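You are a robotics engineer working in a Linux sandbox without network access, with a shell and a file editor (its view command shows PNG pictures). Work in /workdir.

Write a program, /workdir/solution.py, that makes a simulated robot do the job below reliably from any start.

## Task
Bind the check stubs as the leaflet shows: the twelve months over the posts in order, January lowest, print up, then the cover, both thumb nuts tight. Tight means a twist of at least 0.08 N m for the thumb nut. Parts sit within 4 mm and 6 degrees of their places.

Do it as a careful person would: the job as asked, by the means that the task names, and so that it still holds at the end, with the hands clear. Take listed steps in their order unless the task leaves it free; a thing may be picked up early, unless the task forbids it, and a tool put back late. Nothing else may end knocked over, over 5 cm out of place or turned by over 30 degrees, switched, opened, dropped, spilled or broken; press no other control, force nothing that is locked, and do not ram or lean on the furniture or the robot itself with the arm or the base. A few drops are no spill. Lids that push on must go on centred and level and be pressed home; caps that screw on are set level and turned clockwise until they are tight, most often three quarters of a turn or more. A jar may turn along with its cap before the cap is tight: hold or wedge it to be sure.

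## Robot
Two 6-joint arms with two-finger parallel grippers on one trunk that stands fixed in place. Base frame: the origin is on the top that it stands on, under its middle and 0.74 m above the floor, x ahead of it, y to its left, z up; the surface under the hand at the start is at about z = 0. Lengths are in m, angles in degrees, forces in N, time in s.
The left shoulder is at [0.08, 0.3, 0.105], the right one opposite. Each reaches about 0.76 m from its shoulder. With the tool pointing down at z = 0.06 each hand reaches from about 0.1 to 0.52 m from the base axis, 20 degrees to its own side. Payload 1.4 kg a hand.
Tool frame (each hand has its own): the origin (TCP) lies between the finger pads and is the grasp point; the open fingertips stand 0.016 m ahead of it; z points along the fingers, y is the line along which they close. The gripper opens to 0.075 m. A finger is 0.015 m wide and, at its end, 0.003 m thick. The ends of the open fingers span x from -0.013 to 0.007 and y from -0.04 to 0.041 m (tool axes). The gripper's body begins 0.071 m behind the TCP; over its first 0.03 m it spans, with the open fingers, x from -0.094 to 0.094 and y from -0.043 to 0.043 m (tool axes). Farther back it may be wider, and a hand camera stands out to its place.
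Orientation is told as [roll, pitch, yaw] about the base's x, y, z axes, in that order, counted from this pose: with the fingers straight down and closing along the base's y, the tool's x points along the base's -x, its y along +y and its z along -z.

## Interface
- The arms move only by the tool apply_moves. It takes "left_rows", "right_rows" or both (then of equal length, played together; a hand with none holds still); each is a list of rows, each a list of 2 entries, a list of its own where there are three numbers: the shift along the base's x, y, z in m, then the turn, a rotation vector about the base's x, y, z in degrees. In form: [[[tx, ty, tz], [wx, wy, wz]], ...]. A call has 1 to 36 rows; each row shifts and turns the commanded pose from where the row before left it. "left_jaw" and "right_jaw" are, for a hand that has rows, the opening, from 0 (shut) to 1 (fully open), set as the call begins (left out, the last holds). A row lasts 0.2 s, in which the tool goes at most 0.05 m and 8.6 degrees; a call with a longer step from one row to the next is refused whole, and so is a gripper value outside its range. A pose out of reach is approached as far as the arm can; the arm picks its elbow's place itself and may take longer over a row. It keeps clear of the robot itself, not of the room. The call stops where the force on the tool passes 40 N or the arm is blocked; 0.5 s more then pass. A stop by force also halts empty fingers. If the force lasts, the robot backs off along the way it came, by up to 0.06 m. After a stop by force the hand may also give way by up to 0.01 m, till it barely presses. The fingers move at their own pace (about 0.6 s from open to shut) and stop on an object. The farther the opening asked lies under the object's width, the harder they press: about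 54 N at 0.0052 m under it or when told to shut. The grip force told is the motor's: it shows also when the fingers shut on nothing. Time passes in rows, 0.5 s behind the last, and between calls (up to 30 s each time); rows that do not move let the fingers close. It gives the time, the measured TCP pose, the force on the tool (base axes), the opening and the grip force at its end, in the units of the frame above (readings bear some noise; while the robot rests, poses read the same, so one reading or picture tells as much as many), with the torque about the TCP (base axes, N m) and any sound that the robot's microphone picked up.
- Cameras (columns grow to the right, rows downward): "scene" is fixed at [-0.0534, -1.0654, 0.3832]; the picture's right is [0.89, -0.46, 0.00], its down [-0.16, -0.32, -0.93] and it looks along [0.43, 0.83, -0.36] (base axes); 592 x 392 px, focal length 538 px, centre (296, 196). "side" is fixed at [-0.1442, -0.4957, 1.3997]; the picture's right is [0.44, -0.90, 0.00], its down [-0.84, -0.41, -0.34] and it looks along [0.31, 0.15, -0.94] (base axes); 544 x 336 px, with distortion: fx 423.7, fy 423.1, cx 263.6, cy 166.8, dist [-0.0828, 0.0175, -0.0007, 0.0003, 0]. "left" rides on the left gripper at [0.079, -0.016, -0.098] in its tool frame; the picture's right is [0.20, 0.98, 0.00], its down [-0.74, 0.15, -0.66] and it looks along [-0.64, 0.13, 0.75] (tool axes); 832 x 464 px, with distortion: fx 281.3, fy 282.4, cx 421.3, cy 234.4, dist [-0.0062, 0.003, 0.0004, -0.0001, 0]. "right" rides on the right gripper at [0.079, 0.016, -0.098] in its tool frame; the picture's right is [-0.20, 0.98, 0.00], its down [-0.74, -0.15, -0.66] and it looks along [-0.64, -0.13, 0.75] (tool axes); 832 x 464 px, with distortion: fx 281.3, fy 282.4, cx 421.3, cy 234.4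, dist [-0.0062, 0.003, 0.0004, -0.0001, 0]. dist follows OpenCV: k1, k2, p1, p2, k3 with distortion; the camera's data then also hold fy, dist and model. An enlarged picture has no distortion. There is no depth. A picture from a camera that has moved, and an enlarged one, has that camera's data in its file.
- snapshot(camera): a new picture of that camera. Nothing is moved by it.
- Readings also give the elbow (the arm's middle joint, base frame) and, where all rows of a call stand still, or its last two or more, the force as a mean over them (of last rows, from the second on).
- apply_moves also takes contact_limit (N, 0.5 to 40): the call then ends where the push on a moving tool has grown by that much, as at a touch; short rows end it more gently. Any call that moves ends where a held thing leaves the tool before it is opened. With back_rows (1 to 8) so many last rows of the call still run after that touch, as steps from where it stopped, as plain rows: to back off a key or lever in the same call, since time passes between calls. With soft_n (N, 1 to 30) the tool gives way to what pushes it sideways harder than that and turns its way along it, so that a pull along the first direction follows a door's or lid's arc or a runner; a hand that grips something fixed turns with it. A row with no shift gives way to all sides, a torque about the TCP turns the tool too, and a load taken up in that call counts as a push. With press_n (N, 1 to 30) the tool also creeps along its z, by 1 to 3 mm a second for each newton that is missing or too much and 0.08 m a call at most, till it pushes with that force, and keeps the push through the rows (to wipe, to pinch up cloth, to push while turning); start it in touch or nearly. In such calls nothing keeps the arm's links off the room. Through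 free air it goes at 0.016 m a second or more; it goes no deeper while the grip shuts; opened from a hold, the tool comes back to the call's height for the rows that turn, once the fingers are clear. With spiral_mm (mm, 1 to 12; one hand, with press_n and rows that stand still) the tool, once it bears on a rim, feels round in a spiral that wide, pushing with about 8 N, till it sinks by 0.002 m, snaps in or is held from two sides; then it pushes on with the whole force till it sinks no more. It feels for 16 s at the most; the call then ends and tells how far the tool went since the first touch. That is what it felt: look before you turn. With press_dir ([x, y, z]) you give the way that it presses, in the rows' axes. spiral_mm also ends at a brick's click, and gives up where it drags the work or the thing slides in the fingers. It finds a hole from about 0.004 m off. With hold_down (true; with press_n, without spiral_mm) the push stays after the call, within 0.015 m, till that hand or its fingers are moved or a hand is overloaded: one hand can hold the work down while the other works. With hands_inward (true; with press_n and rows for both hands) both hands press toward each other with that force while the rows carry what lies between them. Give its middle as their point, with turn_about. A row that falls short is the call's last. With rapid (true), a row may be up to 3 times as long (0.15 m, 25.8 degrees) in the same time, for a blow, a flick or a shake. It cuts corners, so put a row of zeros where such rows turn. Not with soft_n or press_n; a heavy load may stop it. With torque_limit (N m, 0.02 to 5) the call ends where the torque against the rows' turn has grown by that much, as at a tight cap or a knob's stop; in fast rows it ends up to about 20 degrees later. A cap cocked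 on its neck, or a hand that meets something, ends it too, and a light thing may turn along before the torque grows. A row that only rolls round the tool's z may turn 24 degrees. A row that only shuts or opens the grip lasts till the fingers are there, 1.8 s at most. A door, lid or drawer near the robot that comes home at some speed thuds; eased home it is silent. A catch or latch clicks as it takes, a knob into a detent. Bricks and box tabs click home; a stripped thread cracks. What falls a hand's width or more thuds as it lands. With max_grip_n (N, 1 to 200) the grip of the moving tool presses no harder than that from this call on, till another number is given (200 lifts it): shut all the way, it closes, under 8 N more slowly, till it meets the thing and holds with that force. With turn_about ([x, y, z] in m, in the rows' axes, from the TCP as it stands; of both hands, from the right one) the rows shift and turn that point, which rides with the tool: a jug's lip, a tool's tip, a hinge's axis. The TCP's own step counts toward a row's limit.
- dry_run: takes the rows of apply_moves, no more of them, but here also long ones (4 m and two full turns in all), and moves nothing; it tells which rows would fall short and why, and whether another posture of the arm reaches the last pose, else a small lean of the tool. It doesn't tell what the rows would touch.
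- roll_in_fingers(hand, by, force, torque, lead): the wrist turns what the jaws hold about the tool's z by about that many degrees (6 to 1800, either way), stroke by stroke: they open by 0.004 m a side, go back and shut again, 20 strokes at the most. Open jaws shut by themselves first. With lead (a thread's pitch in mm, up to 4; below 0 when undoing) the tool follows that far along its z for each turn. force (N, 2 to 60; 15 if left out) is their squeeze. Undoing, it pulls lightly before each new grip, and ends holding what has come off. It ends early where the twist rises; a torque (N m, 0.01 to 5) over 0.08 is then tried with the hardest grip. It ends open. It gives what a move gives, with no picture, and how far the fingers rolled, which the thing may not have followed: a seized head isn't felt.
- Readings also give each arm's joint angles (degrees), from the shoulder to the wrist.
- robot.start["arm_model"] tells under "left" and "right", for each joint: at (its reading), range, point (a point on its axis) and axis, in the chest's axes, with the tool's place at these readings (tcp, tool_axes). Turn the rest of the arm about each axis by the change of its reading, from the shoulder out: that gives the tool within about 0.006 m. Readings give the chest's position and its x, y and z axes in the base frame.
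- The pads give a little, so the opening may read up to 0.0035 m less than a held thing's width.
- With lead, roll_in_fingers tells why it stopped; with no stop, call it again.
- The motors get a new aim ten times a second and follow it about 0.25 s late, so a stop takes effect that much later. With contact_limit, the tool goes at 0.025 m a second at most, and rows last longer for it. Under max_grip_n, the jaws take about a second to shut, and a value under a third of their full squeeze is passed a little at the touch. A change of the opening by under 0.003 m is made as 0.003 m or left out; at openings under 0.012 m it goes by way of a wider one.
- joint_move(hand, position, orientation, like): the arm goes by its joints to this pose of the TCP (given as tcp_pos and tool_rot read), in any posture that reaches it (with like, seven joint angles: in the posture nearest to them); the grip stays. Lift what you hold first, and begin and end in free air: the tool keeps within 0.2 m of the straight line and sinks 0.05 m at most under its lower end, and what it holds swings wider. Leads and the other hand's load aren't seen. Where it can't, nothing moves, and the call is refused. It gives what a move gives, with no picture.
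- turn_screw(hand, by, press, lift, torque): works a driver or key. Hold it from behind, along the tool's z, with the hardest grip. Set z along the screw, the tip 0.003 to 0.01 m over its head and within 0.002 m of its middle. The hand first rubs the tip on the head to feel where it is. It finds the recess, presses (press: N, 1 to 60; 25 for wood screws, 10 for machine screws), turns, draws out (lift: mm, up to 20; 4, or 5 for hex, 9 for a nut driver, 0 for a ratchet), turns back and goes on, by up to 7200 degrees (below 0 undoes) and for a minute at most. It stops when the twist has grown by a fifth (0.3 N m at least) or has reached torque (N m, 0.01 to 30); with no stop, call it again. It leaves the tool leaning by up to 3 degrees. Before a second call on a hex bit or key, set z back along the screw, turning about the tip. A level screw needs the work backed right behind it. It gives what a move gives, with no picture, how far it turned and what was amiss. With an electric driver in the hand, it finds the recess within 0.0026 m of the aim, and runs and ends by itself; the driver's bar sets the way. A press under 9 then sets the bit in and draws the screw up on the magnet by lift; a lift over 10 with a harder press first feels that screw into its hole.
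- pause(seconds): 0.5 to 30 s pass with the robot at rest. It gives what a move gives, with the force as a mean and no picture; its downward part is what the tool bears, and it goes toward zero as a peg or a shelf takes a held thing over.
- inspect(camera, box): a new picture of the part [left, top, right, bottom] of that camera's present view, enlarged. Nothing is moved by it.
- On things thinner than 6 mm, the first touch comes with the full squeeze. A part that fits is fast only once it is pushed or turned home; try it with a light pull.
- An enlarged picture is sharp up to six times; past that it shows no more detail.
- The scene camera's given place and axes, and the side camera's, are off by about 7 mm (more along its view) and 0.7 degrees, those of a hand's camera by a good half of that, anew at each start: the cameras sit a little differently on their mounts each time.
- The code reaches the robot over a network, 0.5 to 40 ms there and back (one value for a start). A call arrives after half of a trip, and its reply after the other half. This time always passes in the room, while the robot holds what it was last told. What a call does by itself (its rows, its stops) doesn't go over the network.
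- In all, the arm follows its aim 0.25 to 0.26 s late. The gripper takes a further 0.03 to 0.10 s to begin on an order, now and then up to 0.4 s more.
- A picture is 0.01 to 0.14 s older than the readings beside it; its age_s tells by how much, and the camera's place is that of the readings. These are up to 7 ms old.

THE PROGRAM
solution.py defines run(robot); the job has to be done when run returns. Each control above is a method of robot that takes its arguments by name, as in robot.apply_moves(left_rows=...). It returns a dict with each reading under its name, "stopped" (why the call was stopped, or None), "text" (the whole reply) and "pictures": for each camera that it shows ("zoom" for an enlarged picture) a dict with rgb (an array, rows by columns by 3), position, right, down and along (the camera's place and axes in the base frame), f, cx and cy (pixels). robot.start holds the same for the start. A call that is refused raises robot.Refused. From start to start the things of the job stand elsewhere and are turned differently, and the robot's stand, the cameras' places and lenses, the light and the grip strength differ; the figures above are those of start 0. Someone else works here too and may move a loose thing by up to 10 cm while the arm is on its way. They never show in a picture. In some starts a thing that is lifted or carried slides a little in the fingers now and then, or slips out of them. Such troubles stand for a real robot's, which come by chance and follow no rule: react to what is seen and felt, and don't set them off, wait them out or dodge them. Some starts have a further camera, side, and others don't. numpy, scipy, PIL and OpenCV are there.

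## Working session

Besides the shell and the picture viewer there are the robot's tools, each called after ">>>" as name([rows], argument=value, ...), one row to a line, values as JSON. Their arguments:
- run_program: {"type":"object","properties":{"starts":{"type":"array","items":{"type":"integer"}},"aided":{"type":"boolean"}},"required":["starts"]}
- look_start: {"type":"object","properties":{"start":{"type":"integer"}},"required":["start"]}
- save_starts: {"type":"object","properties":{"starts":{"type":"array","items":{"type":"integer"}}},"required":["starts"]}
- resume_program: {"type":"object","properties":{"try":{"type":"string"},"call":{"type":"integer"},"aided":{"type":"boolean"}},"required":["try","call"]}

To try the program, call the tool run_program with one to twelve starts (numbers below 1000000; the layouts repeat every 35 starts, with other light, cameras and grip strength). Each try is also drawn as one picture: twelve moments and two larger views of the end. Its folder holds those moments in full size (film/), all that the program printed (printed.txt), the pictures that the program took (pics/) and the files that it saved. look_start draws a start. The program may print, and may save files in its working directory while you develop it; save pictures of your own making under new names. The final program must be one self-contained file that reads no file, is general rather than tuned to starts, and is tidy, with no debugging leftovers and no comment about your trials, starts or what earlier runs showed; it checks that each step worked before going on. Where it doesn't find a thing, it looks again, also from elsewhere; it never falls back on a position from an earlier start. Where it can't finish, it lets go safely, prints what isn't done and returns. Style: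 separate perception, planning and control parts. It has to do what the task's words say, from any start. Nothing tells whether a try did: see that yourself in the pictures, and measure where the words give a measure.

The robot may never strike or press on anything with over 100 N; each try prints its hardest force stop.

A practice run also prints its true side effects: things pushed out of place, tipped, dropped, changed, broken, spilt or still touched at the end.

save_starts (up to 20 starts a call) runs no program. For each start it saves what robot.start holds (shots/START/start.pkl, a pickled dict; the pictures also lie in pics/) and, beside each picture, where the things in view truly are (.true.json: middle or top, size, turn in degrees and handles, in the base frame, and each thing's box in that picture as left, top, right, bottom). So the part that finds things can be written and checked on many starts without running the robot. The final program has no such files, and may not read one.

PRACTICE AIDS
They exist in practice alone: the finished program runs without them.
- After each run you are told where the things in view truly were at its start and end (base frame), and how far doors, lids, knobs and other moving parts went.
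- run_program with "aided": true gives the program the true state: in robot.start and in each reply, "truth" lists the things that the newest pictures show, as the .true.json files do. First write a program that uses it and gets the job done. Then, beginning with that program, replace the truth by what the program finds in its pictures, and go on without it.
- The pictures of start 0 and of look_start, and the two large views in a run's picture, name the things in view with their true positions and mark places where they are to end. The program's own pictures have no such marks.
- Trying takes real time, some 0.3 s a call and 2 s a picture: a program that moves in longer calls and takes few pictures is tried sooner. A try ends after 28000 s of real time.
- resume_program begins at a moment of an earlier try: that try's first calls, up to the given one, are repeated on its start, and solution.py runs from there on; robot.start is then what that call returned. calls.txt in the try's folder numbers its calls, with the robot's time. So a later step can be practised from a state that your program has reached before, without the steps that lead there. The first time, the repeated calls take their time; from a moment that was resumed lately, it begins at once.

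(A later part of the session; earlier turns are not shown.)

```bash
cd /workdir; ls; wc -l src/*.py dev/*.py; ls runs; df -h /workdir | tail -1
```

```text
build.py
dev
pics
runs
shots
solution.py
src
start0
    14 src/00_head.py
    42 src/05_parts.py
    95 src/10_geometry.py
    90 src/20_kinematics.py
    68 src/22_model.py
    76 src/30_view.py
   174 src/32_edges.py
    73 src/33_plan_view.py
    64 src/34_leaves.py
    43 src/35_file.py
    54 src/36_print.py
    48 src/37_table.py
    55 src/38_fingers.py
   106 src/40_belief.py
   192 src/42_scene.py
   139 src/50_space.py
    53 src/52_obstacles.py
    44 src/54_viewpoints.py
   168 src/56_leaf_plans.py
    78 src/60_arm.py
   197 src/62_worker.py
   105 src/64_binder.py
    38 src/80_job.py
    48 dev/ctl.py
    51 dev/devrun.py
    26 dev/draw_layouts.py
    52 dev/kin.py
    17 dev/layouts.py
    10 dev/lib.py
    43 dev/mock.py
     9 dev/mont.py
    13 dev/show.py
    11 dev/t1.py
    30 dev/t10.py
    29 dev/t11.py
    13 dev/t12.py
    14 dev/t13.py
    15 dev/t14.py
    19 dev/t15.py
    35 dev/t16.py
    13 dev/t17.py
    16 dev/t18.py
    38 dev/t19.py
    15 dev/t2.py
    15 dev/t20.py
     6 dev/t21.py
     9 dev/t22.py
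    15 dev/t23.py
     7 dev/t24.py
    23 dev/t25.py
    20 dev/t26.py
    30 dev/t27.py
    10 dev/t28.py
    10 dev/t29.py
    18 dev/t3.py
    11 dev/t30.py
    29 dev/t4.py
    13 dev/t5.py
    24 dev/t6.py
    22 dev/t7.py
    31 dev/t8.py
    35 dev/t9.py
    57 dev/xp.py
  2918 total
002_start1
004_start13
005_start13
006_start48
007_start13
008_start48
009_start48
010_start0
010_start12
010_start15
010_start21
010_start3
010_start5
011_start3
/dev/vda        252G  2.2G   79G   3% /
```

```bash
cd /workdir; cat src/00_head.py src/05_parts.py src/10_geometry.py src/20_kinematics.py src/22_model.py
```

```text
import collections
import copy
import functools
import itertools
import math
from dataclasses import dataclass, field

import cv2
import numpy as np
from scipy import ndimage
from scipy.spatial.transform import Rotation

MM = 0.001
DEG = math.pi / 180
# ================================================================ the parts

MONTHS = ("JANUARY", "FEBRUARY", "MARCH", "APRIL", "MAY", "JUNE", "JULY", "AUGUST",
          "SEPTEMBER", "OCTOBER", "NOVEMBER", "DECEMBER")
COVER, FILE = "COVER", "FILE"
LEAVES = MONTHS + (COVER,)
NUTS = ("FIRST NUT", "SECOND NUT")

# Each part has its frame in the middle of its top face; x runs along the print.
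PAD_SIZE = np.array([105.0, 52.0, 10.0]) * MM
COVER_SIZE = np.array([109.0, 54.0, 8.0]) * MM
BASE_SIZE = np.array([130.0, 75.0, 12.0]) * MM
NUT_SIZE = np.array([19.0, 19.0, 13.0]) * MM
HOLES = np.array([[-35.0, 14.0, 0.0], [35.0, 14.0, 0.0]]) * MM
HOLE_RADIUS = 3.8 * MM
LABEL_SIZE, LABEL_MIDDLE = (70 * MM, 22 * MM), (0.0, -11 * MM, 0.0)
POST_HEIGHT, POST_RADIUS = 137 * MM, 2.9 * MM
THREAD_LENGTH, THREAD_RADIUS, TIP_RADIUS = 9 * MM, 2.5 * MM, 1.4 * MM
DASHES, DASH_SIZE = np.array([[-46.5, -25.0, 0.0], [46.5, -25.0, 0.0]]) * MM, (12 * MM, 2 * MM)
MAT_SIZE = np.array([287.0, 680.0, 6.0]) * MM
MAT_TOP = MAT_SIZE[2]
LEAFLET_WIDTH, LEAFLET_HEIGHT, LEAFLET_LEAN = 0.42, 0.32, 28 * DEG
CLOTH_HEIGHT = 80 * MM


def size_of(name):
    if name in NUTS:
        return NUT_SIZE
    return {COVER: COVER_SIZE, FILE: BASE_SIZE}.get(name, PAD_SIZE)


def bounds_of(name):
    """Two opposite corners of the box round a part, in its frame."""
    return size_of(name) * [-0.5, -0.5, -1.0], size_of(name) * [0.5, 0.5, 0.0]


def corners_of(name, frame):
    return carry(frame, box_corners(*bounds_of(name)))


def stack_height(names):
    return sum(size_of(name)[2] for name in names)
# ---------------------------------------------------------------- geometry

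X, Y, Z = np.eye(3)


def skew(v):
    return np.array([[0.0, -v[2], v[1]], [v[2], 0.0, -v[0]], [-v[1], v[0], 0.0]])


def rotation(vector):
    """Rotation matrix of a rotation vector (radians)."""
    return cv2.Rodrigues(np.asarray(vector, float))[0]


def rotation_vector(matrix):
    return Rotation.from_matrix(matrix).as_rotvec()


def pose(position=(0.0, 0.0, 0.0), turn=np.eye(3)):
    frame = np.eye(4)
    frame[:3, :3], frame[:3, 3] = turn, position
    return frame


def flat_pose(x, y, z, yaw):
    return pose((x, y, z), rotation(Z * yaw))


def raised(height):
    """A shift along z; for an array of heights, an array of them."""
    frames = np.tile(np.eye(4), np.shape(height) + (1, 1))
    frames[..., 2, 3] = height
    return frames


def facing(direction):
    """A rotation that turns z into that direction by the shortest way."""
    axis = np.cross(Z, direction)
    return rotation(axis / (norm(axis) + 1e-12) * math.atan2(norm(axis), direction[2]))


def inverse(frame):
    return pose(-frame[:3, :3].T @ frame[:3, 3], frame[:3, :3].T)


def carry(frame, points):
    """Points of a frame, expressed in that frame's parent."""
    return np.asarray(points) @ frame[:3, :3].T + frame[:3, 3]


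def nudge(frame, step):
    """The frame shifted by step[:3] and turned by step[3:], both in its own axes."""
    return frame @ pose(step[:3], rotation(step[3:]))


def difference(frame, other):
    """The step that nudges frame onto other."""
    between = inverse(frame) @ other
    return np.r_[between[:3, 3], rotation_vector(between[:3, :3])]


def adjoint(frame):
    """Turns a nudge of a frame's parent into the nudge that the frame gets from it."""
    back = inverse(frame)
    matrix = np.zeros((6, 6))
    matrix[:3, :3] = matrix[3:, 3:] = back[:3, :3]
    matrix[:3, 3:] = skew(back[:3, 3]) @ back[:3, :3]
    return matrix


def yaw_of(frame):
    return math.atan2(frame[1, 0], frame[0, 0])


def lean_of(frame):
    return math.acos(np.clip(frame[2, 2], -1.0, 1.0))


def wrap(angle):
    return (angle + math.pi) % (2 * math.pi) - math.pi


def norm(vector):
    return float(np.linalg.norm(vector))


def box_corners(low, high):
    return np.array(list(itertools.product(*zip(low, high))))


def between(start, end, shift=8 * MM, turn=3 * DEG):
    """Poses along the straight way from one pose to another, both included."""
    step = difference(start, end)
    count = 1 + math.ceil(max(norm(step[:3]) / shift, norm(step[3:]) / turn, 1))
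    return np.array([nudge(start, step * share) for share in np.linspace(0, 1, count)])
# ---------------------------------------------------------------- the arms' kinematics

HANDS = ("left", "right")
TOOL_DOWN = np.diag([-1.0, 1.0, -1.0])
JOINTS = [0, 1, 3, 4, 5, 6]


def turns(axis, angle):
    """Rotation matrices about the x, y or z axis (0, 1, 2) for an array of angles."""
    angle = np.asarray(angle, float)
    matrix = np.zeros(angle.shape + (3, 3))
    first, second = (axis + 1) % 3, (axis + 2) % 3
    matrix[..., axis, axis] = 1
    matrix[..., first, first] = matrix[..., second, second] = np.cos(angle)
    matrix[..., second, first] = np.sin(angle)
    matrix[..., first, second] = -np.sin(angle)
    return matrix


def posture(hand, degrees):
    """A posture of the right arm, mirrored for the left one."""
    return np.radians(degrees) * ([1] * 6 if hand == "right" else [-1, 1, 1, 1, -1, -1])


def read_pose(reply, hand):
    turn = Rotation.from_euler("xyz", reply[hand + "_tool_rot"], degrees=True).as_matrix()
    return pose(reply[hand + "_tcp_pos"], turn @ TOOL_DOWN)


class Linkage:
    """Closed-form kinematics of an arm: a turret, three pitch joints, a side joint and a roll joint.

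    Both arms use the same signs; the side joint counts from its middle. All works on arrays of poses.
    """

    def __init__(self, start, hand):
        model = start["arm_model"][hand]
        at = np.radians(model["at"])[JOINTS]
        points = np.array(model["point"])[JOINTS] + start["chest position"]
        axes, tool = np.array(model["axis"])[JOINTS], np.array(model["tool_axes"]).T
        self.limits = np.radians(model["range"])[JOINTS]
        self.limits[0] = np.sort(self.limits[0] * np.sign(axes[0, 2]))
        self.limits[4] -= math.pi / 2
        self.foot = np.r_[points[0, :2], 0.0]
        self.shoulder = np.array([norm(points[1, :2] - points[0, :2]), 0.0, points[1, 2]])
        wrist = points[4] + axes[4] * (axes[4] @ (points[5] - points[4]))
        forearm = points[3] - points[2]
        self.lengths = np.array([norm(points[2] - points[1]), norm(forearm), norm(wrist - points[3])])
        self.crank = math.atan2(norm(forearm[:2]), forearm[2]) - at[1] - at[2]
        self.hand = tool.T @ (np.add(model["tcp"], start["chest position"]) - wrist)

    def skeleton(self, q):
        """Shoulder, elbow, forearm's end and wrist, and the tool's pose."""
        q = np.asarray(q, float)
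        turret = turns(2, q[..., 0])
        slopes = np.cumsum(q[..., 1:4], -1) + [0.0, self.crank, 0.0]
        links = np.stack([np.sin(slopes), 0 * slopes, np.cos(slopes)], -1) * self.lengths[:, None]
        chain = self.shoulder + np.concatenate([0 * links[..., :1, :], np.cumsum(links, -2)], -2)
        chain = self.foot + chain @ np.swapaxes(turret, -1, -2)
        tool = np.zeros(q.shape[:-1] + (4, 4))
        tool[..., :3, :3] = (turret @ turns(1, slopes[..., 2] - math.pi) @ turns(0, -q[..., 4])
                             @ turns(2, -q[..., 5]) @ TOOL_DOWN)
        tool[..., :3, 3] = chain[..., 3, :] + tool[..., :3, :3] @ self.hand
        tool[..., 3, 3] = 1
        return chain, tool

    def forward(self, q):
        return self.skeleton(q)[1]

    def joints(self, tool):
        """Joint angles for a pose of the tool; not a number where the arm is too short."""
        wrist = tool[..., :3, 3] - tool[..., :3, :3] @ self.hand - self.foot
        turret = np.arctan2(wrist[..., 1], wrist[..., 0])
        rest = turns(2, -turret) @ tool[..., :3, :3] @ TOOL_DOWN
        pitch = np.arctan2(rest[..., 0, 2], rest[..., 2, 2]) + math.pi
        side = np.arcsin(np.clip(rest[..., 1, 2], -1, 1))
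        roll = -np.arctan2(rest[..., 1, 0], rest[..., 1, 1])
        out = np.hypot(wrist[..., 0], wrist[..., 1]) - self.shoulder[0] - self.lengths[2] * np.sin(pitch)
        up = wrist[..., 2] - self.shoulder[2] - self.lengths[2] * np.cos(pitch)
        upper, fore = self.lengths[:2]
        cosine = (out ** 2 + up ** 2 - upper ** 2 - fore ** 2) / (2 * upper * fore)
        bend = np.arccos(np.where(np.abs(cosine) < 1, cosine, np.nan))
        shoulder = np.arctan2(out, up) - np.arctan2(fore * np.sin(bend), upper + fore * np.cos(bend))
        elbow = bend - self.crank
        return np.stack([turret, shoulder, elbow, pitch - shoulder - elbow, side, roll], -1)

    def margin(self, q):
        """The least angle that is left to a joint's end (or to a stretched elbow)."""
        room = np.minimum(q - self.limits[:, 0], self.limits[:, 1] - q).min(-1)
        return np.nan_to_num(np.minimum(room, q[..., 2] + self.crank - 12 * DEG), nan=-math.pi)
class ArmModel:
    """A linkage with its errors, so that it relates joint readings to the tool's true pose.

    The errors are: joint offsets, joint drift, flex under gravity, the turret's backlash, a nudge of the foot.
    """
    OFFSETS, DRIFT, FLEX, BACKLASH, FOOT = slice(0, 6), slice(6, 12), slice(12, 16), 16, slice(17, 23)
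    TYPICAL = np.r_[np.zeros(12), np.array([0.1, 0.15, 0.6, 0.9, -0.1]) * DEG, np.zeros(6)]
    DRIFT_SPREAD = np.array([0.12, 0.08, 0.1, 0.15, 0.15, 0.25]) * DEG
    SPREAD = np.r_[np.full(6, 2 * DEG), DRIFT_SPREAD, np.array([0.1, 0.1, 0.4, 0.4, 0.07]) * DEG,
                   np.full(3, 10 * MM), np.array([0.3, 0.8, 0.01]) * DEG]
    WEIGHTS = np.array([12.7, 9.8, 8.3, 5.9])

    def __init__(self, start, hand):
        self.linkage = Linkage(start, hand)
        self.home = self.linkage.joints(read_pose(start, hand))
        self.errors = self.TYPICAL.copy()
        self.mount = camera_mount(hand)
        self.slack = 0.0

    def gravity(self, q):
        """Torques of the arm's own weight on the three pitch joints and the side joint."""
        chain, tool = self.linkage.skeleton(q)
        hand = tool[..., :3, 3] + tool[..., :3, :3] @ np.array([-0.04, 0.0, -0.09])
        centres = np.stack([(chain[..., 0, :] + chain[..., 1, :]) / 2, (chain[..., 1, :] + chain[..., 2, :]) / 2,
                            chain[..., 3, :], hand], -2)
        turret = turns(2, q[..., 0])
        centres, chain = centres @ turret, chain @ turret
        torques = [(centres[..., j:, 0] - chain[..., j:j + 1, 0]) @ self.WEIGHTS[j:] for j in range(3)]
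        aside = centres[..., 3, 1] - chain[..., 3, 1]
        torques.append(-aside * self.WEIGHTS[3] * np.cos(q[..., 1:4].sum(-1)))
        return np.stack(torques, -1)

    def basis(self, q):
        """How the true joint angles depend on the errors."""
        basis = np.zeros(q.shape + (len(self.errors),))
        basis[..., self.OFFSETS] = basis[..., self.DRIFT] = np.eye(6)
        basis[..., 1:5, self.FLEX] = self.gravity(q)[..., None] * np.eye(4)
        basis[..., 0, self.BACKLASH] = self.slack
        return basis

    def foot(self):
        return nudge(pose(self.linkage.foot), self.errors[self.FOOT])

    def displacement(self):
        return self.foot() @ pose(-self.linkage.foot)

    def skeleton(self, q):
        chain, tool = self.linkage.skeleton(q + self.basis(q) @ self.errors)
        return carry(self.displacement(), chain), self.displacement() @ tool

    def forward(self, q):
        return self.skeleton(q)[1]

    def joints(self, tool):
        """The readings at which the tool truly has this pose."""
        true = self.linkage.joints(inverse(self.displacement()) @ tool)
        rough = true - self.basis(true) @ self.errors
        return true - self.basis(rough) @ self.errors

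    def margin(self, tool):
        return self.linkage.margin(self.joints(tool))

    def camera_slopes(self, q):
        """The camera's pose, and how it is nudged by the errors and by a nudge of its mount."""
        camera, *varied = self.forward(q + np.vstack([np.zeros(6), 1e-5 * np.eye(6)])) @ self.mount
        slopes = np.array([difference(camera, other) for other in varied]).T / 1e-5 @ self.basis(q)
        slopes[:, self.FOOT] = adjoint(inverse(self.foot()) @ camera)
        return camera, np.hstack([slopes, np.eye(6)])
```

```bash
cd /workdir; cat src/60_arm.py src/62_worker.py
```

```text
# ================================================================ control

ROW_SHIFT, ROW_TURN, ROWS_PER_CALL = 40 * MM, 7.5 * DEG, 36
STILL = [[0.0, 0.0, 0.0], [0.0, 0.0, 0.0]]


def rows_between(poses):
    shifts = np.diff(poses[:, :3, 3], axis=0)
    spins = rotation_vector(poses[1:, :3, :3] @ np.swapaxes(poses[:-1, :3, :3], 1, 2))
    return np.stack([shifts, spins / DEG], 1)


class Arm:
    """Moves one arm. Paths are arrays of joint readings; poses are true poses, as far as they are known."""

    def __init__(self, robot, hand, belief):
        self.robot, self.hand, self.belief = robot, hand, belief
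        self.model = belief.models[hand]
        self.note(robot.start)

    def note(self, reply, passed=()):
        self.q = self.model.linkage.joints(read_pose(reply, self.hand))
        self.reply, self.opening = reply, reply[self.hand + "_width"]
        self.belief.moved(self.hand, [*passed, self.q])

    @property
    def tool(self):
        return self.model.forward(self.q)

    @property
    def camera(self):
        return self.tool @ self.model.mount

    def paced(self, path, pace):
        """The path cut into rows, with a gentle beginning and end."""
        fine = np.vstack([np.linspace(a, b, 12, endpoint=False) for a, b in zip(path, path[1:])] + [path[-1]])
        sizes = np.linalg.norm(rows_between(self.model.linkage.forward(fine)), axis=2) / [ROW_SHIFT, ROW_TURN / DEG]
        marks = np.r_[0, np.cumsum(np.maximum(sizes.max(1), np.abs(np.diff(fine, axis=0)).max(1) / (10 * DEG)))]
        for count in itertools.count(1):
            speeds = np.minimum(1, 0.4 * np.minimum(np.arange(count), np.arange(count)[::-1]) + 0.3)
            if pace * speeds.sum() >= marks[-1]:
                break
        wanted = np.r_[0, np.cumsum(speeds)] / speeds.sum() * marks[-1]
        return np.column_stack([np.interp(wanted, marks, joint) for joint in fine.T])

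    def follow(self, path, pace=1.0, **limits):
        """Goes from where the arm is through the postures of the path; tells whether nothing stopped it."""
        path = self.paced(np.array([self.q, *path]), pace)
        rows = rows_between(self.model.linkage.forward(path)).tolist()
        for first in range(0, len(rows), ROWS_PER_CALL):
            reply = self.robot.apply_moves(**{self.hand + "_rows": rows[first:first + ROWS_PER_CALL]}, **limits)
            cut_short = reply["stopped"] or "out of reach" in reply["text"]
            self.note(reply, () if cut_short else path[first + 1:first + ROWS_PER_CALL][:-3])
            if cut_short:
                return False
        return True

    def line(self, goal, pace=0.5, **limits):
        """Takes the tool straight to a pose."""
        path = self.model.joints(between(self.tool, goal))[1:]
        return not np.isnan(path).any() and self.follow(path, pace, **limits)

    def miss(self, goal):
        """How far the tool is from a pose; a turn counts by what it does at a leaf's holes."""
        step = difference(self.tool, goal)
        return norm(step[:3]) + norm(step[3:]) * 35 * MM

    def settle(self, goal, tolerance=0.8 * MM, attempts=5):
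        """Corrects for friction and sag until the tool is at the pose."""
        for _ in range(attempts):
            if self.miss(goal) < tolerance:
                return True
            self.line(goal)
        return self.miss(goal) < tolerance

    def set_jaws(self, opening, force=200):
        order = {self.hand + "_rows": [STILL], self.hand + "_jaw": float(np.clip(opening / FULL_OPENING, 0, 1))}
        self.note(self.robot.apply_moves(**order, max_grip_n=force))
class Setback(Exception):
    """A step has not worked out."""


class Worker:
    """The skills that all steps share: looking, searching, travelling, taking up and setting down.

    One arm works at a time, while the other is parked.
    """
    LIFTED = (0, 15, 55, 80, 0, 0)
    CONTACT = 14.0
    SQUEEZE = 20.0

    def __init__(self, robot):
        self.robot = robot
        self.belief = Belief({hand: ArmModel(robot.start, hand) for hand in HANDS})
        self.scene = Scene(self.belief)
        self.arms = {hand: Arm(robot, hand, self.belief) for hand in HANDS}
        self.viewpoints = {hand: Viewpoints(self.arms[hand].model, robot.start["pictures"][hand]) for hand in HANDS}
        self.arm = self.arms[HANDS[0]]
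        self.last_seen = {}

    # ---- travelling

    def router(self, hand=None):
        arm = self.arms[hand] if hand else self.arm
        return router_for(self.scene, arm.hand, arm.opening)

    def use(self, hand):
        if hand != self.arm.hand:
            self.park()
            self.arm = self.arms[hand]
        return self.arm

    def park(self):
        self.travel(posture(self.arm.hand, PARKED))

    def travel(self, goal):
        """Takes the working arm to a posture, round all that is in the way."""
        route = self.router().route(self.arm.q, goal) if self.arm.model.linkage.margin(goal) > 0 else None
        if route is None:
            raise Setback("no way found for the arm")
        arrived = self.arm.follow(route)
        self.check_hold()
        if not arrived:
            raise Setback("the arm was stopped on its way")

    def ease_to(self, tool):
        """Goes straight towards a pose until the tool meets something; tells whether it got there."""
        arrived = self.arm.line(tool, contact_limit=self.CONTACT)
        self.check_hold()
        return arrived

    # ---- looking

    def picture(self, point=None, width=0.0):
        """A picture of the working hand's camera; with a point, enlarged to show that width around it."""
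        arm, lens = self.arm, self.viewpoints[self.arm.hand].lens
        if point is None:
            picture = self.robot.snapshot(camera=arm.hand)["pictures"][arm.hand]
        else:
            local, size = carry(inverse(arm.camera), point), np.array([lens.width, lens.height])
            half = size / 2 * np.clip(width / local[2] * lens.focal[1] / lens.height, 1 / 6, 1)
            middle = np.clip(lens.project(local), half, size - half)
            box = np.round(np.r_[middle - half, middle + half]).astype(int).tolist()
            picture = self.robot.inspect(camera=arm.hand, box=box)["pictures"]["zoom"]
        view = View(picture)
        hide_gripper(view, inverse(arm.model.mount), arm.opening)
        return Look(arm.hand, arm.q, view)

    def look(self, discover=False):
        """Takes a picture and takes in all that it shows; gives it with the names of the things seen."""
        look, held = self.picture(), self.scene.held
        if held:
            if not self.scene.track_held(look):
                raise Setback(f"cannot see how {held.name} lies in the fingers")
            look.view.hide(corners_of(held.name, held.frame))
        seen = self.scene.observe(look, self.scene.discover(look) if discover else ())
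        trace("saw", *sorted(name[:3] for name in seen))
        return look, seen

    def sweep(self, count):
        """Goes with either hand in turn through postures that show the table, and pauses at each."""
        for hand in sorted(HANDS, key=lambda hand: hand != self.arm.hand):
            for goal in list(self.viewpoints[hand].sweep(self.router(hand), count)):
                self.use(hand)
                self.travel(goal)
                yield

    def look_around(self, point, radius, count):
        """Goes to so many different postures that show a point from nearby, and pauses at each."""
        tried = []
        for _ in range(count):
            options = {hand: self.viewpoints[hand].close_to(self.router(hand), point, radius, tried) for hand in HANDS}
            hand = max(HANDS, key=lambda hand: options[hand][1] * (1.5 if hand == self.arm.hand else 1))
            self.use(hand)
            self.travel(options[hand][0])
            tried.append(self.arm.camera[:3, 3])
            yield

    def survey(self):
        for hand, arm in self.arms.items():
            arm.follow([posture(hand, self.LIFTED), posture(hand, PARKED)])
        for count in (5, 9):
            looks = [self.picture() for _ in self.sweep(count)]
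            if self.scene.take_stock(looks) and FILE in self.scene.things:
                return looks
        raise Setback("the file was not found")

    def search_leaf(self, name):
        places = [self.last_seen[name]] if name in self.last_seen else []
        for _ in itertools.chain(*(self.look_around(place, 0.1, 2) for place in places), self.sweep(9)):
            if name in self.look(discover=True)[1]:
                return
        raise Setback(f"{name} was not found")

    def lose(self, name, place):
        self.belief.forget(name)
        self.last_seen[name] = np.r_[place[:2], MAT_TOP + size_of(name)[2]]

    # ---- handling

    def tool_for(self, frame):
        """The tool's pose that brings the held part to a pose."""
        return frame @ inverse(self.arm.model.mount @ self.scene.held.frame)

    def held_pose(self):
        return self.arm.camera @ self.scene.held.frame

    def check_hold(self):
        held = self.scene.held
        if held and abs(self.arm.opening - size_of(held.name)[1] + 1 * MM) > 5 * MM:
            self.lose(held.name, self.held_pose()[:3, 3])
            self.scene.held = None
            raise Setback(f"{held.name} is not in the fingers")

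    def confirm(self, name, discover=False):
        """Makes sure that a leaf lies where it is thought to, and that its print names no other."""
        was = self.scene.things[name]
        look, seen = self.look(discover)
        if name not in seen or read_leaf(look.view, self.belief.expect(look.hand, look.q, name)[0]) not in (name, None):
            self.lose(name, was[:3, 3])
            raise Setback(f"{name} is not where it was")
        step = difference(was, self.scene.things[name])
        if norm(step[:3]) > 8 * MM or norm(step[3:]) > 5 * DEG:
            raise Setback(f"{name} has moved")

    def pick(self, name, grip, confirm):
        """Takes a part up. `confirm` looks for it, more widely if told so, and raises a setback if it has moved."""
        def above(height):
            return raised(height) @ self.scene.things[name] @ grip.tool

        arm = self.use(grip.hand)
        arm.set_jaws(grip.opening)
        self.travel(arm.model.joints(above(APPROACH)))
        confirm(name, True)
        start = arm.tool
        try:
            self.ease_to(above(size_of(name)[2] + 4 * MM))
            confirm(name)
            arm.settle(above(size_of(name)[2] + 3 * MM), 1.2 * MM, 2)
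            self.ease_to(above(0))
            if arm.miss(above(0)) > 5 * MM:
                raise Setback(f"the fingers did not get down beside {name}")
            arm.settle(above(0), 1.0 * MM, 3)
            self.close_on(name)
        finally:
            arm.line(raised(start[2, 3] - arm.tool[2, 3]) @ arm.tool)
        self.check_hold()

    def close_on(self, name):
        opening = self.arm.opening
        self.arm.set_jaws(0, self.SQUEEZE)
        self.scene.held = Held(name, inverse(self.arm.camera) @ self.scene.things[name])
        try:
            self.check_hold()
        except Setback:
            self.arm.set_jaws(opening)
            raise
        self.belief.forget(name)

    def let_go(self, room):
        """Opens the fingers by that much on either side; gives the part's name and where it was let go."""
        name, frame = self.scene.held.name, self.held_pose()
        self.scene.held = None
        self.arm.set_jaws(size_of(name)[1] + 2 * room)
        return name, frame

    def set_down(self, spot, look):
        """Lays the held part down at a pose. `look` measures how it lies in the fingers."""
        self.travel(self.arm.model.joints(self.tool_for(raised(APPROACH) @ spot)))
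        look()
        self.arm.line(self.tool_for(raised(8 * MM) @ spot))
        self.ease_to(self.tool_for(raised(0.5 * MM) @ spot))
        name, frame = self.let_go(4 * MM)
        self.belief.place(name, flat_pose(*frame[:2, 3], spot[2, 3], yaw_of(frame)), Scene.STANDING * [1, 1, 4, 8, 8, 1])
        self.arm.line(raised(APPROACH) @ self.arm.tool)
```

```bash
cd /workdir; cat src/64_binder.py src/80_job.py src/42_scene.py
```

```text
class Binder:
    """Puts the leaves over the posts."""
    STANDOFFS = (-42 * MM, -30 * MM, 72 * MM, 0.0)
    JOSTLED = np.r_[0.6 * MM, 0.6 * MM, 0.0, 0.0, 0.0, 0.4 * DEG]

    def __init__(self, worker):
        self.worker, self.scene = worker, worker.scene
        self.planner = LeafPlanner(self.scene)

    def step(self, name):
        """Does the next thing that brings a leaf nearer to its seat."""
        if name not in self.scene.things:
            return self.worker.search_leaf(name)
        for later in self.scene.loose_leaves():
            move = later != name and self.planner.precaution(later)
            if move:
                return self.carry_out(later, move)
        return self.carry_out(name, self.planner.plan(name))

    def carry_out(self, name, move):
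        if move.grip is None:
            self.worker.lose(name, self.scene.things[name][:3, 3])
            raise Setback(f"no grip found for {name}")
        trace("MOVE", name, move.cost, move.grip.hand, move.grip.tool[:3, 2], move.grip.tool[:3, 3] / MM, move.grip.opening, move.spot is not None and move.spot[:3, 3])
        self.planner.failed.append((name, move.grip))
        self.worker.pick(name, move.grip, self.worker.confirm)
        self.worker.look()
        if move.spot is None:
            self.thread(name)
        else:
            self.worker.set_down(move.spot, self.worker.look)
        self.planner.failed.pop()

    def way_down(self, name):
        """With the leaf as it now lies in the fingers: its lean over the posts and the lowest height to go to."""
        grip = self.worker.tool_for(np.eye(4))
        (cost,), (lean,), (lowest,) = self.planner.threading(self.worker.arm.hand, name, grip[None])
        if np.isinf(cost):
            raise Setback(f"{name} cannot be brought over the posts as it is held")
        return lean, lowest

    def thread(self, name):
        worker, arm = self.worker, self.worker.arm
        self.sight_posts(name)
        for _ in range(3):
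            if self.enter(name):
                break
        else:
            raise Setback(f"{name} did not go over the posts")
        entry = arm.tool
        try:
            worker.ease_to(worker.tool_for(self.planner.over_posts(name, self.lowest)))
            trace("released at", (inverse(self.scene.seat(name)) @ worker.held_pose())[:3, 3] / MM)
            worker.let_go(LeafPlanner.SIDE_ROOMS[0])
        finally:
            worker.belief.loosen(FILE, self.JOSTLED)
            arm.line(entry)
        look = worker.picture()
        arm.line(raised(HOVER + ENTRY) @ entry)
        self.check_seat(name, look)

    def sight_posts(self, name):
        """Holds the leaf beside the posts, where the camera sees both of them."""
        worker, lean = self.worker, self.way_down(name)[0]
        tools = np.array([worker.tool_for(self.planner.over_posts(name, HOVER + 4 * MM) @ pose(Y * aside) @ lean)
                          for aside in self.STANDOFFS] + [worker.tool_for(self.planner.over_posts(name, HOVER) @ lean)])
        worker.travel(worker.arm.model.joints(tools[np.isfinite(worker.router().strain(tools, 3 * MM)).argmax()]))
        if FILE not in worker.look()[1]:
            worker.belief.loosen(FILE, 8 * self.JOSTLED)
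            if FILE not in worker.look()[1]:
                raise Setback("the file is not where it was")

    def enter(self, name):
        """Brings the leaf's holes over the posts' tips and a little way down; tells whether both went in."""
        def tool_at(height):
            return worker.tool_for(self.planner.over_posts(name, height) @ lean)

        worker, arm, lean = self.worker, self.worker.arm, self.way_down(name)[0]
        arm.line(tool_at(HOVER))
        arm.settle(tool_at(HOVER), 1.5 * MM, 2)
        worker.look()
        lean, self.lowest = self.way_down(name)
        arm.line(tool_at(3 * MM))
        arm.settle(tool_at(3 * MM), 0.8 * MM, 4)
        trace("over the tips", difference(self.planner.over_posts(name, 3 * MM) @ lean, worker.held_pose()) / MMDEG)
        worker.ease_to(tool_at(-ENTRY))
        self.scene.track_held(worker.picture())
        holes = carry(inverse(self.scene.things[FILE]) @ worker.held_pose(), HOLES - Z * size_of(name)[2])
        trace("holes", (holes - HOLES - Z * POST_HEIGHT) / MM)
        if holes[:, 2].max() < POST_HEIGHT - 4 * MM:
            return True
        worker.belief.loosen(FILE, 2 * self.JOSTLED)
        arm.line(raised(POST_HEIGHT + HOVER - holes[:, 2].min()) @ arm.tool)
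        return False

    def check_seat(self, name, first):
        """Makes sure that the leaf has gone down onto the stack."""
        seat = self.scene.seat(name)
        later = (self.worker.picture() for _ in self.worker.look_around(seat[:3, 3], 65 * MM, 3))
        for look in itertools.chain([first], later):
            fit = self.scene.find_on_posts(look, name)
            miss = fit and difference(seat, self.scene.camera(look) @ fit.frame)
            if fit and norm(miss[:3]) < 4 * MM and norm(miss[3:]) < 4 * DEG:
                return self.scene.put_on_stack(look, name, fit)
        raise Setback(f"{name} is not seen on the stack")
class Job:
    """The steps of the leaflet in their order, each tried again after a setback."""
    ATTEMPTS = 10

    def __init__(self, robot):
        self.worker = Worker(robot)
        self.scene = self.worker.scene
        self.binder = Binder(self.worker)

    def do(self):
        if FILE not in self.scene.things:
            looks = self.worker.survey()
            for name, spot in zip(NUTS, nut_spots(self.scene.pictures(looks), self.scene.footprints())):
                self.worker.belief.place(name, pose(spot + Z * 4 * MM), Scene.STANDING)
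                for _ in self.worker.look_around(spot, 25 * MM, 2):
                    self.worker.look(True)
                    self.worker.picture(spot, 50 * MM)
        for name in LEAVES:
            self.persist(lambda: name in self.scene.stack, lambda: self.binder.step(name))

    def persist(self, done, step):
        for _ in range(self.ATTEMPTS):
            if done():
                return
            trace("CHECKPOINT", self)
            try:
                step()
            except Setback as setback:
                trace("SETBACK", setback)
                if self.scene.held:
                    raise
        raise Setback("too many attempts")


def run(robot):
    job = Job(robot)
    job.do()
    job.worker.park()
@dataclass
class Look:
    """A hand camera's picture with the posture of its arm."""
    hand: str
    q: np.ndarray
    view: View


@dataclass
class Held:
    """A part in the fingers, with its pose in that hand's camera's frame."""
    name: str
    frame: np.ndarray


class Scene:
    """What is known of the table: the parts' poses, the stack, the surroundings."""
    LYING = np.r_[0.05, 0.05, 3 * MM, 3 * DEG, 3 * DEG, 20 * DEG]
    ANYHOW = np.r_[0.05, 0.05, 20 * MM, 20 * DEG, 20 * DEG, 20 * DEG]
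    STANDING = np.r_[3 * MM, 3 * MM, 0.3 * MM, 0.1 * DEG, 0.1 * DEG, 1.5 * DEG]
    GUESSED = covariance_of(np.array([2.0, 2.0, 5.0]) * MM, np.array([5.0, 4.0, 2.0]) * DEG)
    LEVEL = np.diag([0.0, 0.0, (0.3 * MM) ** -2, (0.15 * DEG) ** -2, (0.15 * DEG) ** -2, 0.0])

    def __init__(self, belief):
        self.belief = belief
        self.things = belief.things
        self.stack = []
        self.held = None
        self.mat = self.leaflet = None
        self.cloths = []

    def camera(self, look):
        model = self.belief.models[look.hand]
        return model.forward(look.q) @ model.mount

    def pictures(self, looks):
        return [(look.view, self.camera(look)) for look in looks]

    def loose_leaves(self):
        return [name for name in LEAVES if name in self.things and name not in self.stack]

    def footprints(self):
        return [corners_of(name, frame) for name, frame in self.things.items()]

    def seat(self, name):
        """Where the next leaf is to lie."""
        return self.things[FILE] @ pose(Z * stack_height(self.stack + [name]))

    def stack_corners(self):
        return carry(self.things[FILE], box_corners(COVER_SIZE * [-0.5, -0.5, 0], COVER_SIZE * [0.5, 0.5, 0]
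                                                    + Z * stack_height(self.stack)))

    def ground_under(self, name, frame):
        """The height of the mat or the table where a part would lie flat on it; None across the mat's edge."""
        beyond = (np.abs(carry(inverse(self.mat), frame[:3, 3])[:2]) - MAT_SIZE[:2] / 2).max()
        if beyond < -12 * MM:
            return MAT_TOP
        corners = carry(inverse(self.mat), corners_of(name, frame))[:, :2]
        clear = (corners.min(0) > MAT_SIZE[:2] / 2 + 6 * MM) | (corners.max(0) < -MAT_SIZE[:2] / 2 - 6 * MM)
        return 0.0 if clear.any() else None

    def level(self, name):
        """Takes it as known that a part lies flat, where its place and the pictures agree with that."""
        frame, ground = self.things[name], self.ground_under(name, self.things[name])
        if ground is not None:
            flat = flat_pose(*frame[:2, 3], ground + size_of(name)[2], yaw_of(frame))
            allowed = 3 * self.belief.spread(name)[2:5] + [1.5 * MM, 1 * DEG, 1 * DEG]
            if (np.abs(difference(frame, flat)[2:5]) < allowed).all():
                self.belief.know(name, flat, self.LEVEL)

    def fit(self, view, name, frame, covariance):
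        def outline_at(guess):
            if name == FILE:
                return file_outline(view, stack_height(self.stack), guess)
            return nut_outline(guess) if name in NUTS else leaf_outline(view, name, guess)

        return fit_outline(view, outline_at, frame, covariance)

    def take(self, look, name, fit):
        """Takes in a fit; a thing that is new, or not where it was, begins afresh."""
        fresh = name not in self.things or self.belief.surprise(look.hand, look.q, name, fit) > 60
        frame = self.camera(look) @ fit.frame
        if fresh and self.mat is None:
            self.belief.place(name, flat_pose(*frame[:2, 3], MAT_TOP + 9 * MM, yaw_of(frame)), self.LYING)
        elif fresh:
            self.belief.place(name, frame, self.ANYHOW)
        self.belief.see(look.hand, look.q, name, fit)
        if fresh and self.mat is not None:
            self.level(name)
        for other in self.loose_leaves():
            if other != name and norm(self.things[other][:3, 3] - frame[:3, 3]) < 7 * MM:
                self.belief.forget(other)

    def discover(self, look):
        """Finds loose leaves by their holes and their print; tells which."""
        found, not_loose = {}, (*self.stack, self.held and self.held.name)
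        for guess in leaf_guesses(look.view, self.camera(look)):
            fit = self.fit(look.view, COVER if bears_label(look.view, guess) else MONTHS[0], guess, self.GUESSED)
            name = read_leaf(look.view, fit.frame) if fit.support > 0.8 and fit.count > 90 else None
            if name and name not in not_loose and fit.count > found.get(name, Fit(guess)).count:
                found[name] = fit
        for name in sorted(found, key=lambda name: name not in self.things):
            self.take(look, name, found[name])
        return set(found)

    def follow(self, look, name):
        """Looks for a thing where it is expected; tells whether it is there."""
        frame, covariance = self.belief.expect(look.hand, look.q, name)
        fit = self.fit(look.view, name, frame, 4 * covariance)
        support, count = (0.8, 50) if name in self.loose_leaves() else (0.65, 20)
        there = fit.support > support and fit.count > count and self.belief.surprise(look.hand, look.q, name, fit) < 30
        if name == FILE or name in NUTS: trace("follow", name, there, fit.support, fit.count, difference(frame, fit.frame) / MMDEG, self.belief.surprise(look.hand, look.q, name, fit))
        if there:
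            self.belief.see(look.hand, look.q, name, fit)
        return there

    def observe(self, look, known=()):
        """Follows all the things that a picture shows, but for those just taken from it; tells which it saw."""
        beside = Look(look.hand, look.q, look.view.without(self.stack_corners())) if self.stack else look
        seen = {name for name in self.loose_leaves() if name in known or self.follow(beside, name)}
        return seen | {name for name in (*self.stack[-1:], FILE) if name in self.things and self.follow(look, name)}

    def track_held(self, look):
        """Measures how the held part lies in the fingers; tells whether it could."""
        for shift, turn in ((1.5 * MM, np.array([1.5, 3, 1.5]) * DEG), (7 * MM, np.array([4, 12, 3]) * DEG)):
            fit = self.fit(look.view, self.held.name, self.held.frame, covariance_of(shift, turn))
            if fit.support > 0.8 and fit.count > 40:
                trace("held", fit.support, fit.count, difference(self.held.frame, fit.frame) / MMDEG)
                self.held.frame = fit.frame
                return True
            trace("held not fitted", fit.support, fit.count)
        return False

    def find_on_posts(self, look, name, height=0.0):
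        """Looks for a leaf on the posts, about that high over its seat; gives its fit or None."""
        frame = inverse(self.camera(look)) @ self.seat(name) @ raised(height)
        fit = self.fit(look.view, name, frame, covariance_of(np.array([1.5, 1.5, 3]) * MM, np.array([4, 2, 1.5]) * DEG))
        trace("on posts", height, fit.support, fit.count, difference(frame, fit.frame) / MMDEG, read_leaf(look.view, fit.frame))
        return fit if fit.support > 0.7 and fit.count > 60 and read_leaf(look.view, fit.frame) == name else None

    def put_on_stack(self, look, name, fit):
        for under in self.stack[-1:]:
            self.belief.forget(under)
        self.stack.append(name)
        self.belief.place(name, self.camera(look) @ fit.frame, self.ANYHOW)
        self.belief.see(look.hand, look.q, name, fit)

    def find_file(self, looks):
        """Finds the file by the shape of its base, and which way it faces by its posts."""
        pictures, height = self.pictures(looks), MAT_TOP + BASE_SIZE[2]
        leaves = [corners_of(name, self.things[name]) for name in self.loose_leaves()]
        bases = Mosaic(pictures, height, leaves).search(rectangle_edge(BASE_SIZE)[::4], np.arange(0, 180, 3) * DEG)
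        most, best = 25, None
        for base, about in itertools.product(bases, (0.0, math.pi)):
            frame = base @ flat_pose(0, 0, 0, about)
            fits = [self.fit(view, FILE, inverse(camera) @ frame, covariance_of(3 * MM, 1.2 * DEG))
                    for view, camera in pictures]
            worth = sum(fit.count * (fit.support - 0.6) for fit in fits if fit.support > 0.7)
            if worth > most:
                most, best = worth, frame
        if best is not None:
            self.belief.place(FILE, best, self.STANDING)
        return best is not None

    def take_stock(self, looks):
        """Calibrates the arms on their first pictures and finds what lies on the table; tells whether it could."""
        fingers = {hand: find_fingers([look.view for look in looks if look.hand == hand], inverse(model.mount))
                   for hand, model in self.belief.models.items()}
        self.mat = None
        self.replay(looks, fingers, self.discover)
        self.mat = find_mat(self.pictures(looks))
        if self.mat is None:
            return False
        self.belief.doubt()
        for name in self.things:
            self.level(name)
        self.replay(looks, fingers, lambda look: self.observe(look, self.discover(look)))
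        pictures = self.pictures(looks)
        self.mat = find_mat(pictures)
        taken = self.footprints() + [carry(self.mat, box_corners(-MAT_SIZE / 2, MAT_SIZE / 2))]
        self.leaflet, self.cloths = find_leaflet(pictures, self.mat, taken), find_cloths(pictures, taken)
        self.find_file(looks)
        return True

    def replay(self, looks, fingers, examine):
        for hand, fit in fingers.items():
            self.belief.trust_home(hand, 3 * MM)
            self.belief.see_fingers(hand, fit)
        for look in looks:
            self.belief.moved(look.hand, [look.q])
            hide_gripper(look.view, inverse(self.belief.models[look.hand].mount), FULL_OPENING)
            examine(look)
```

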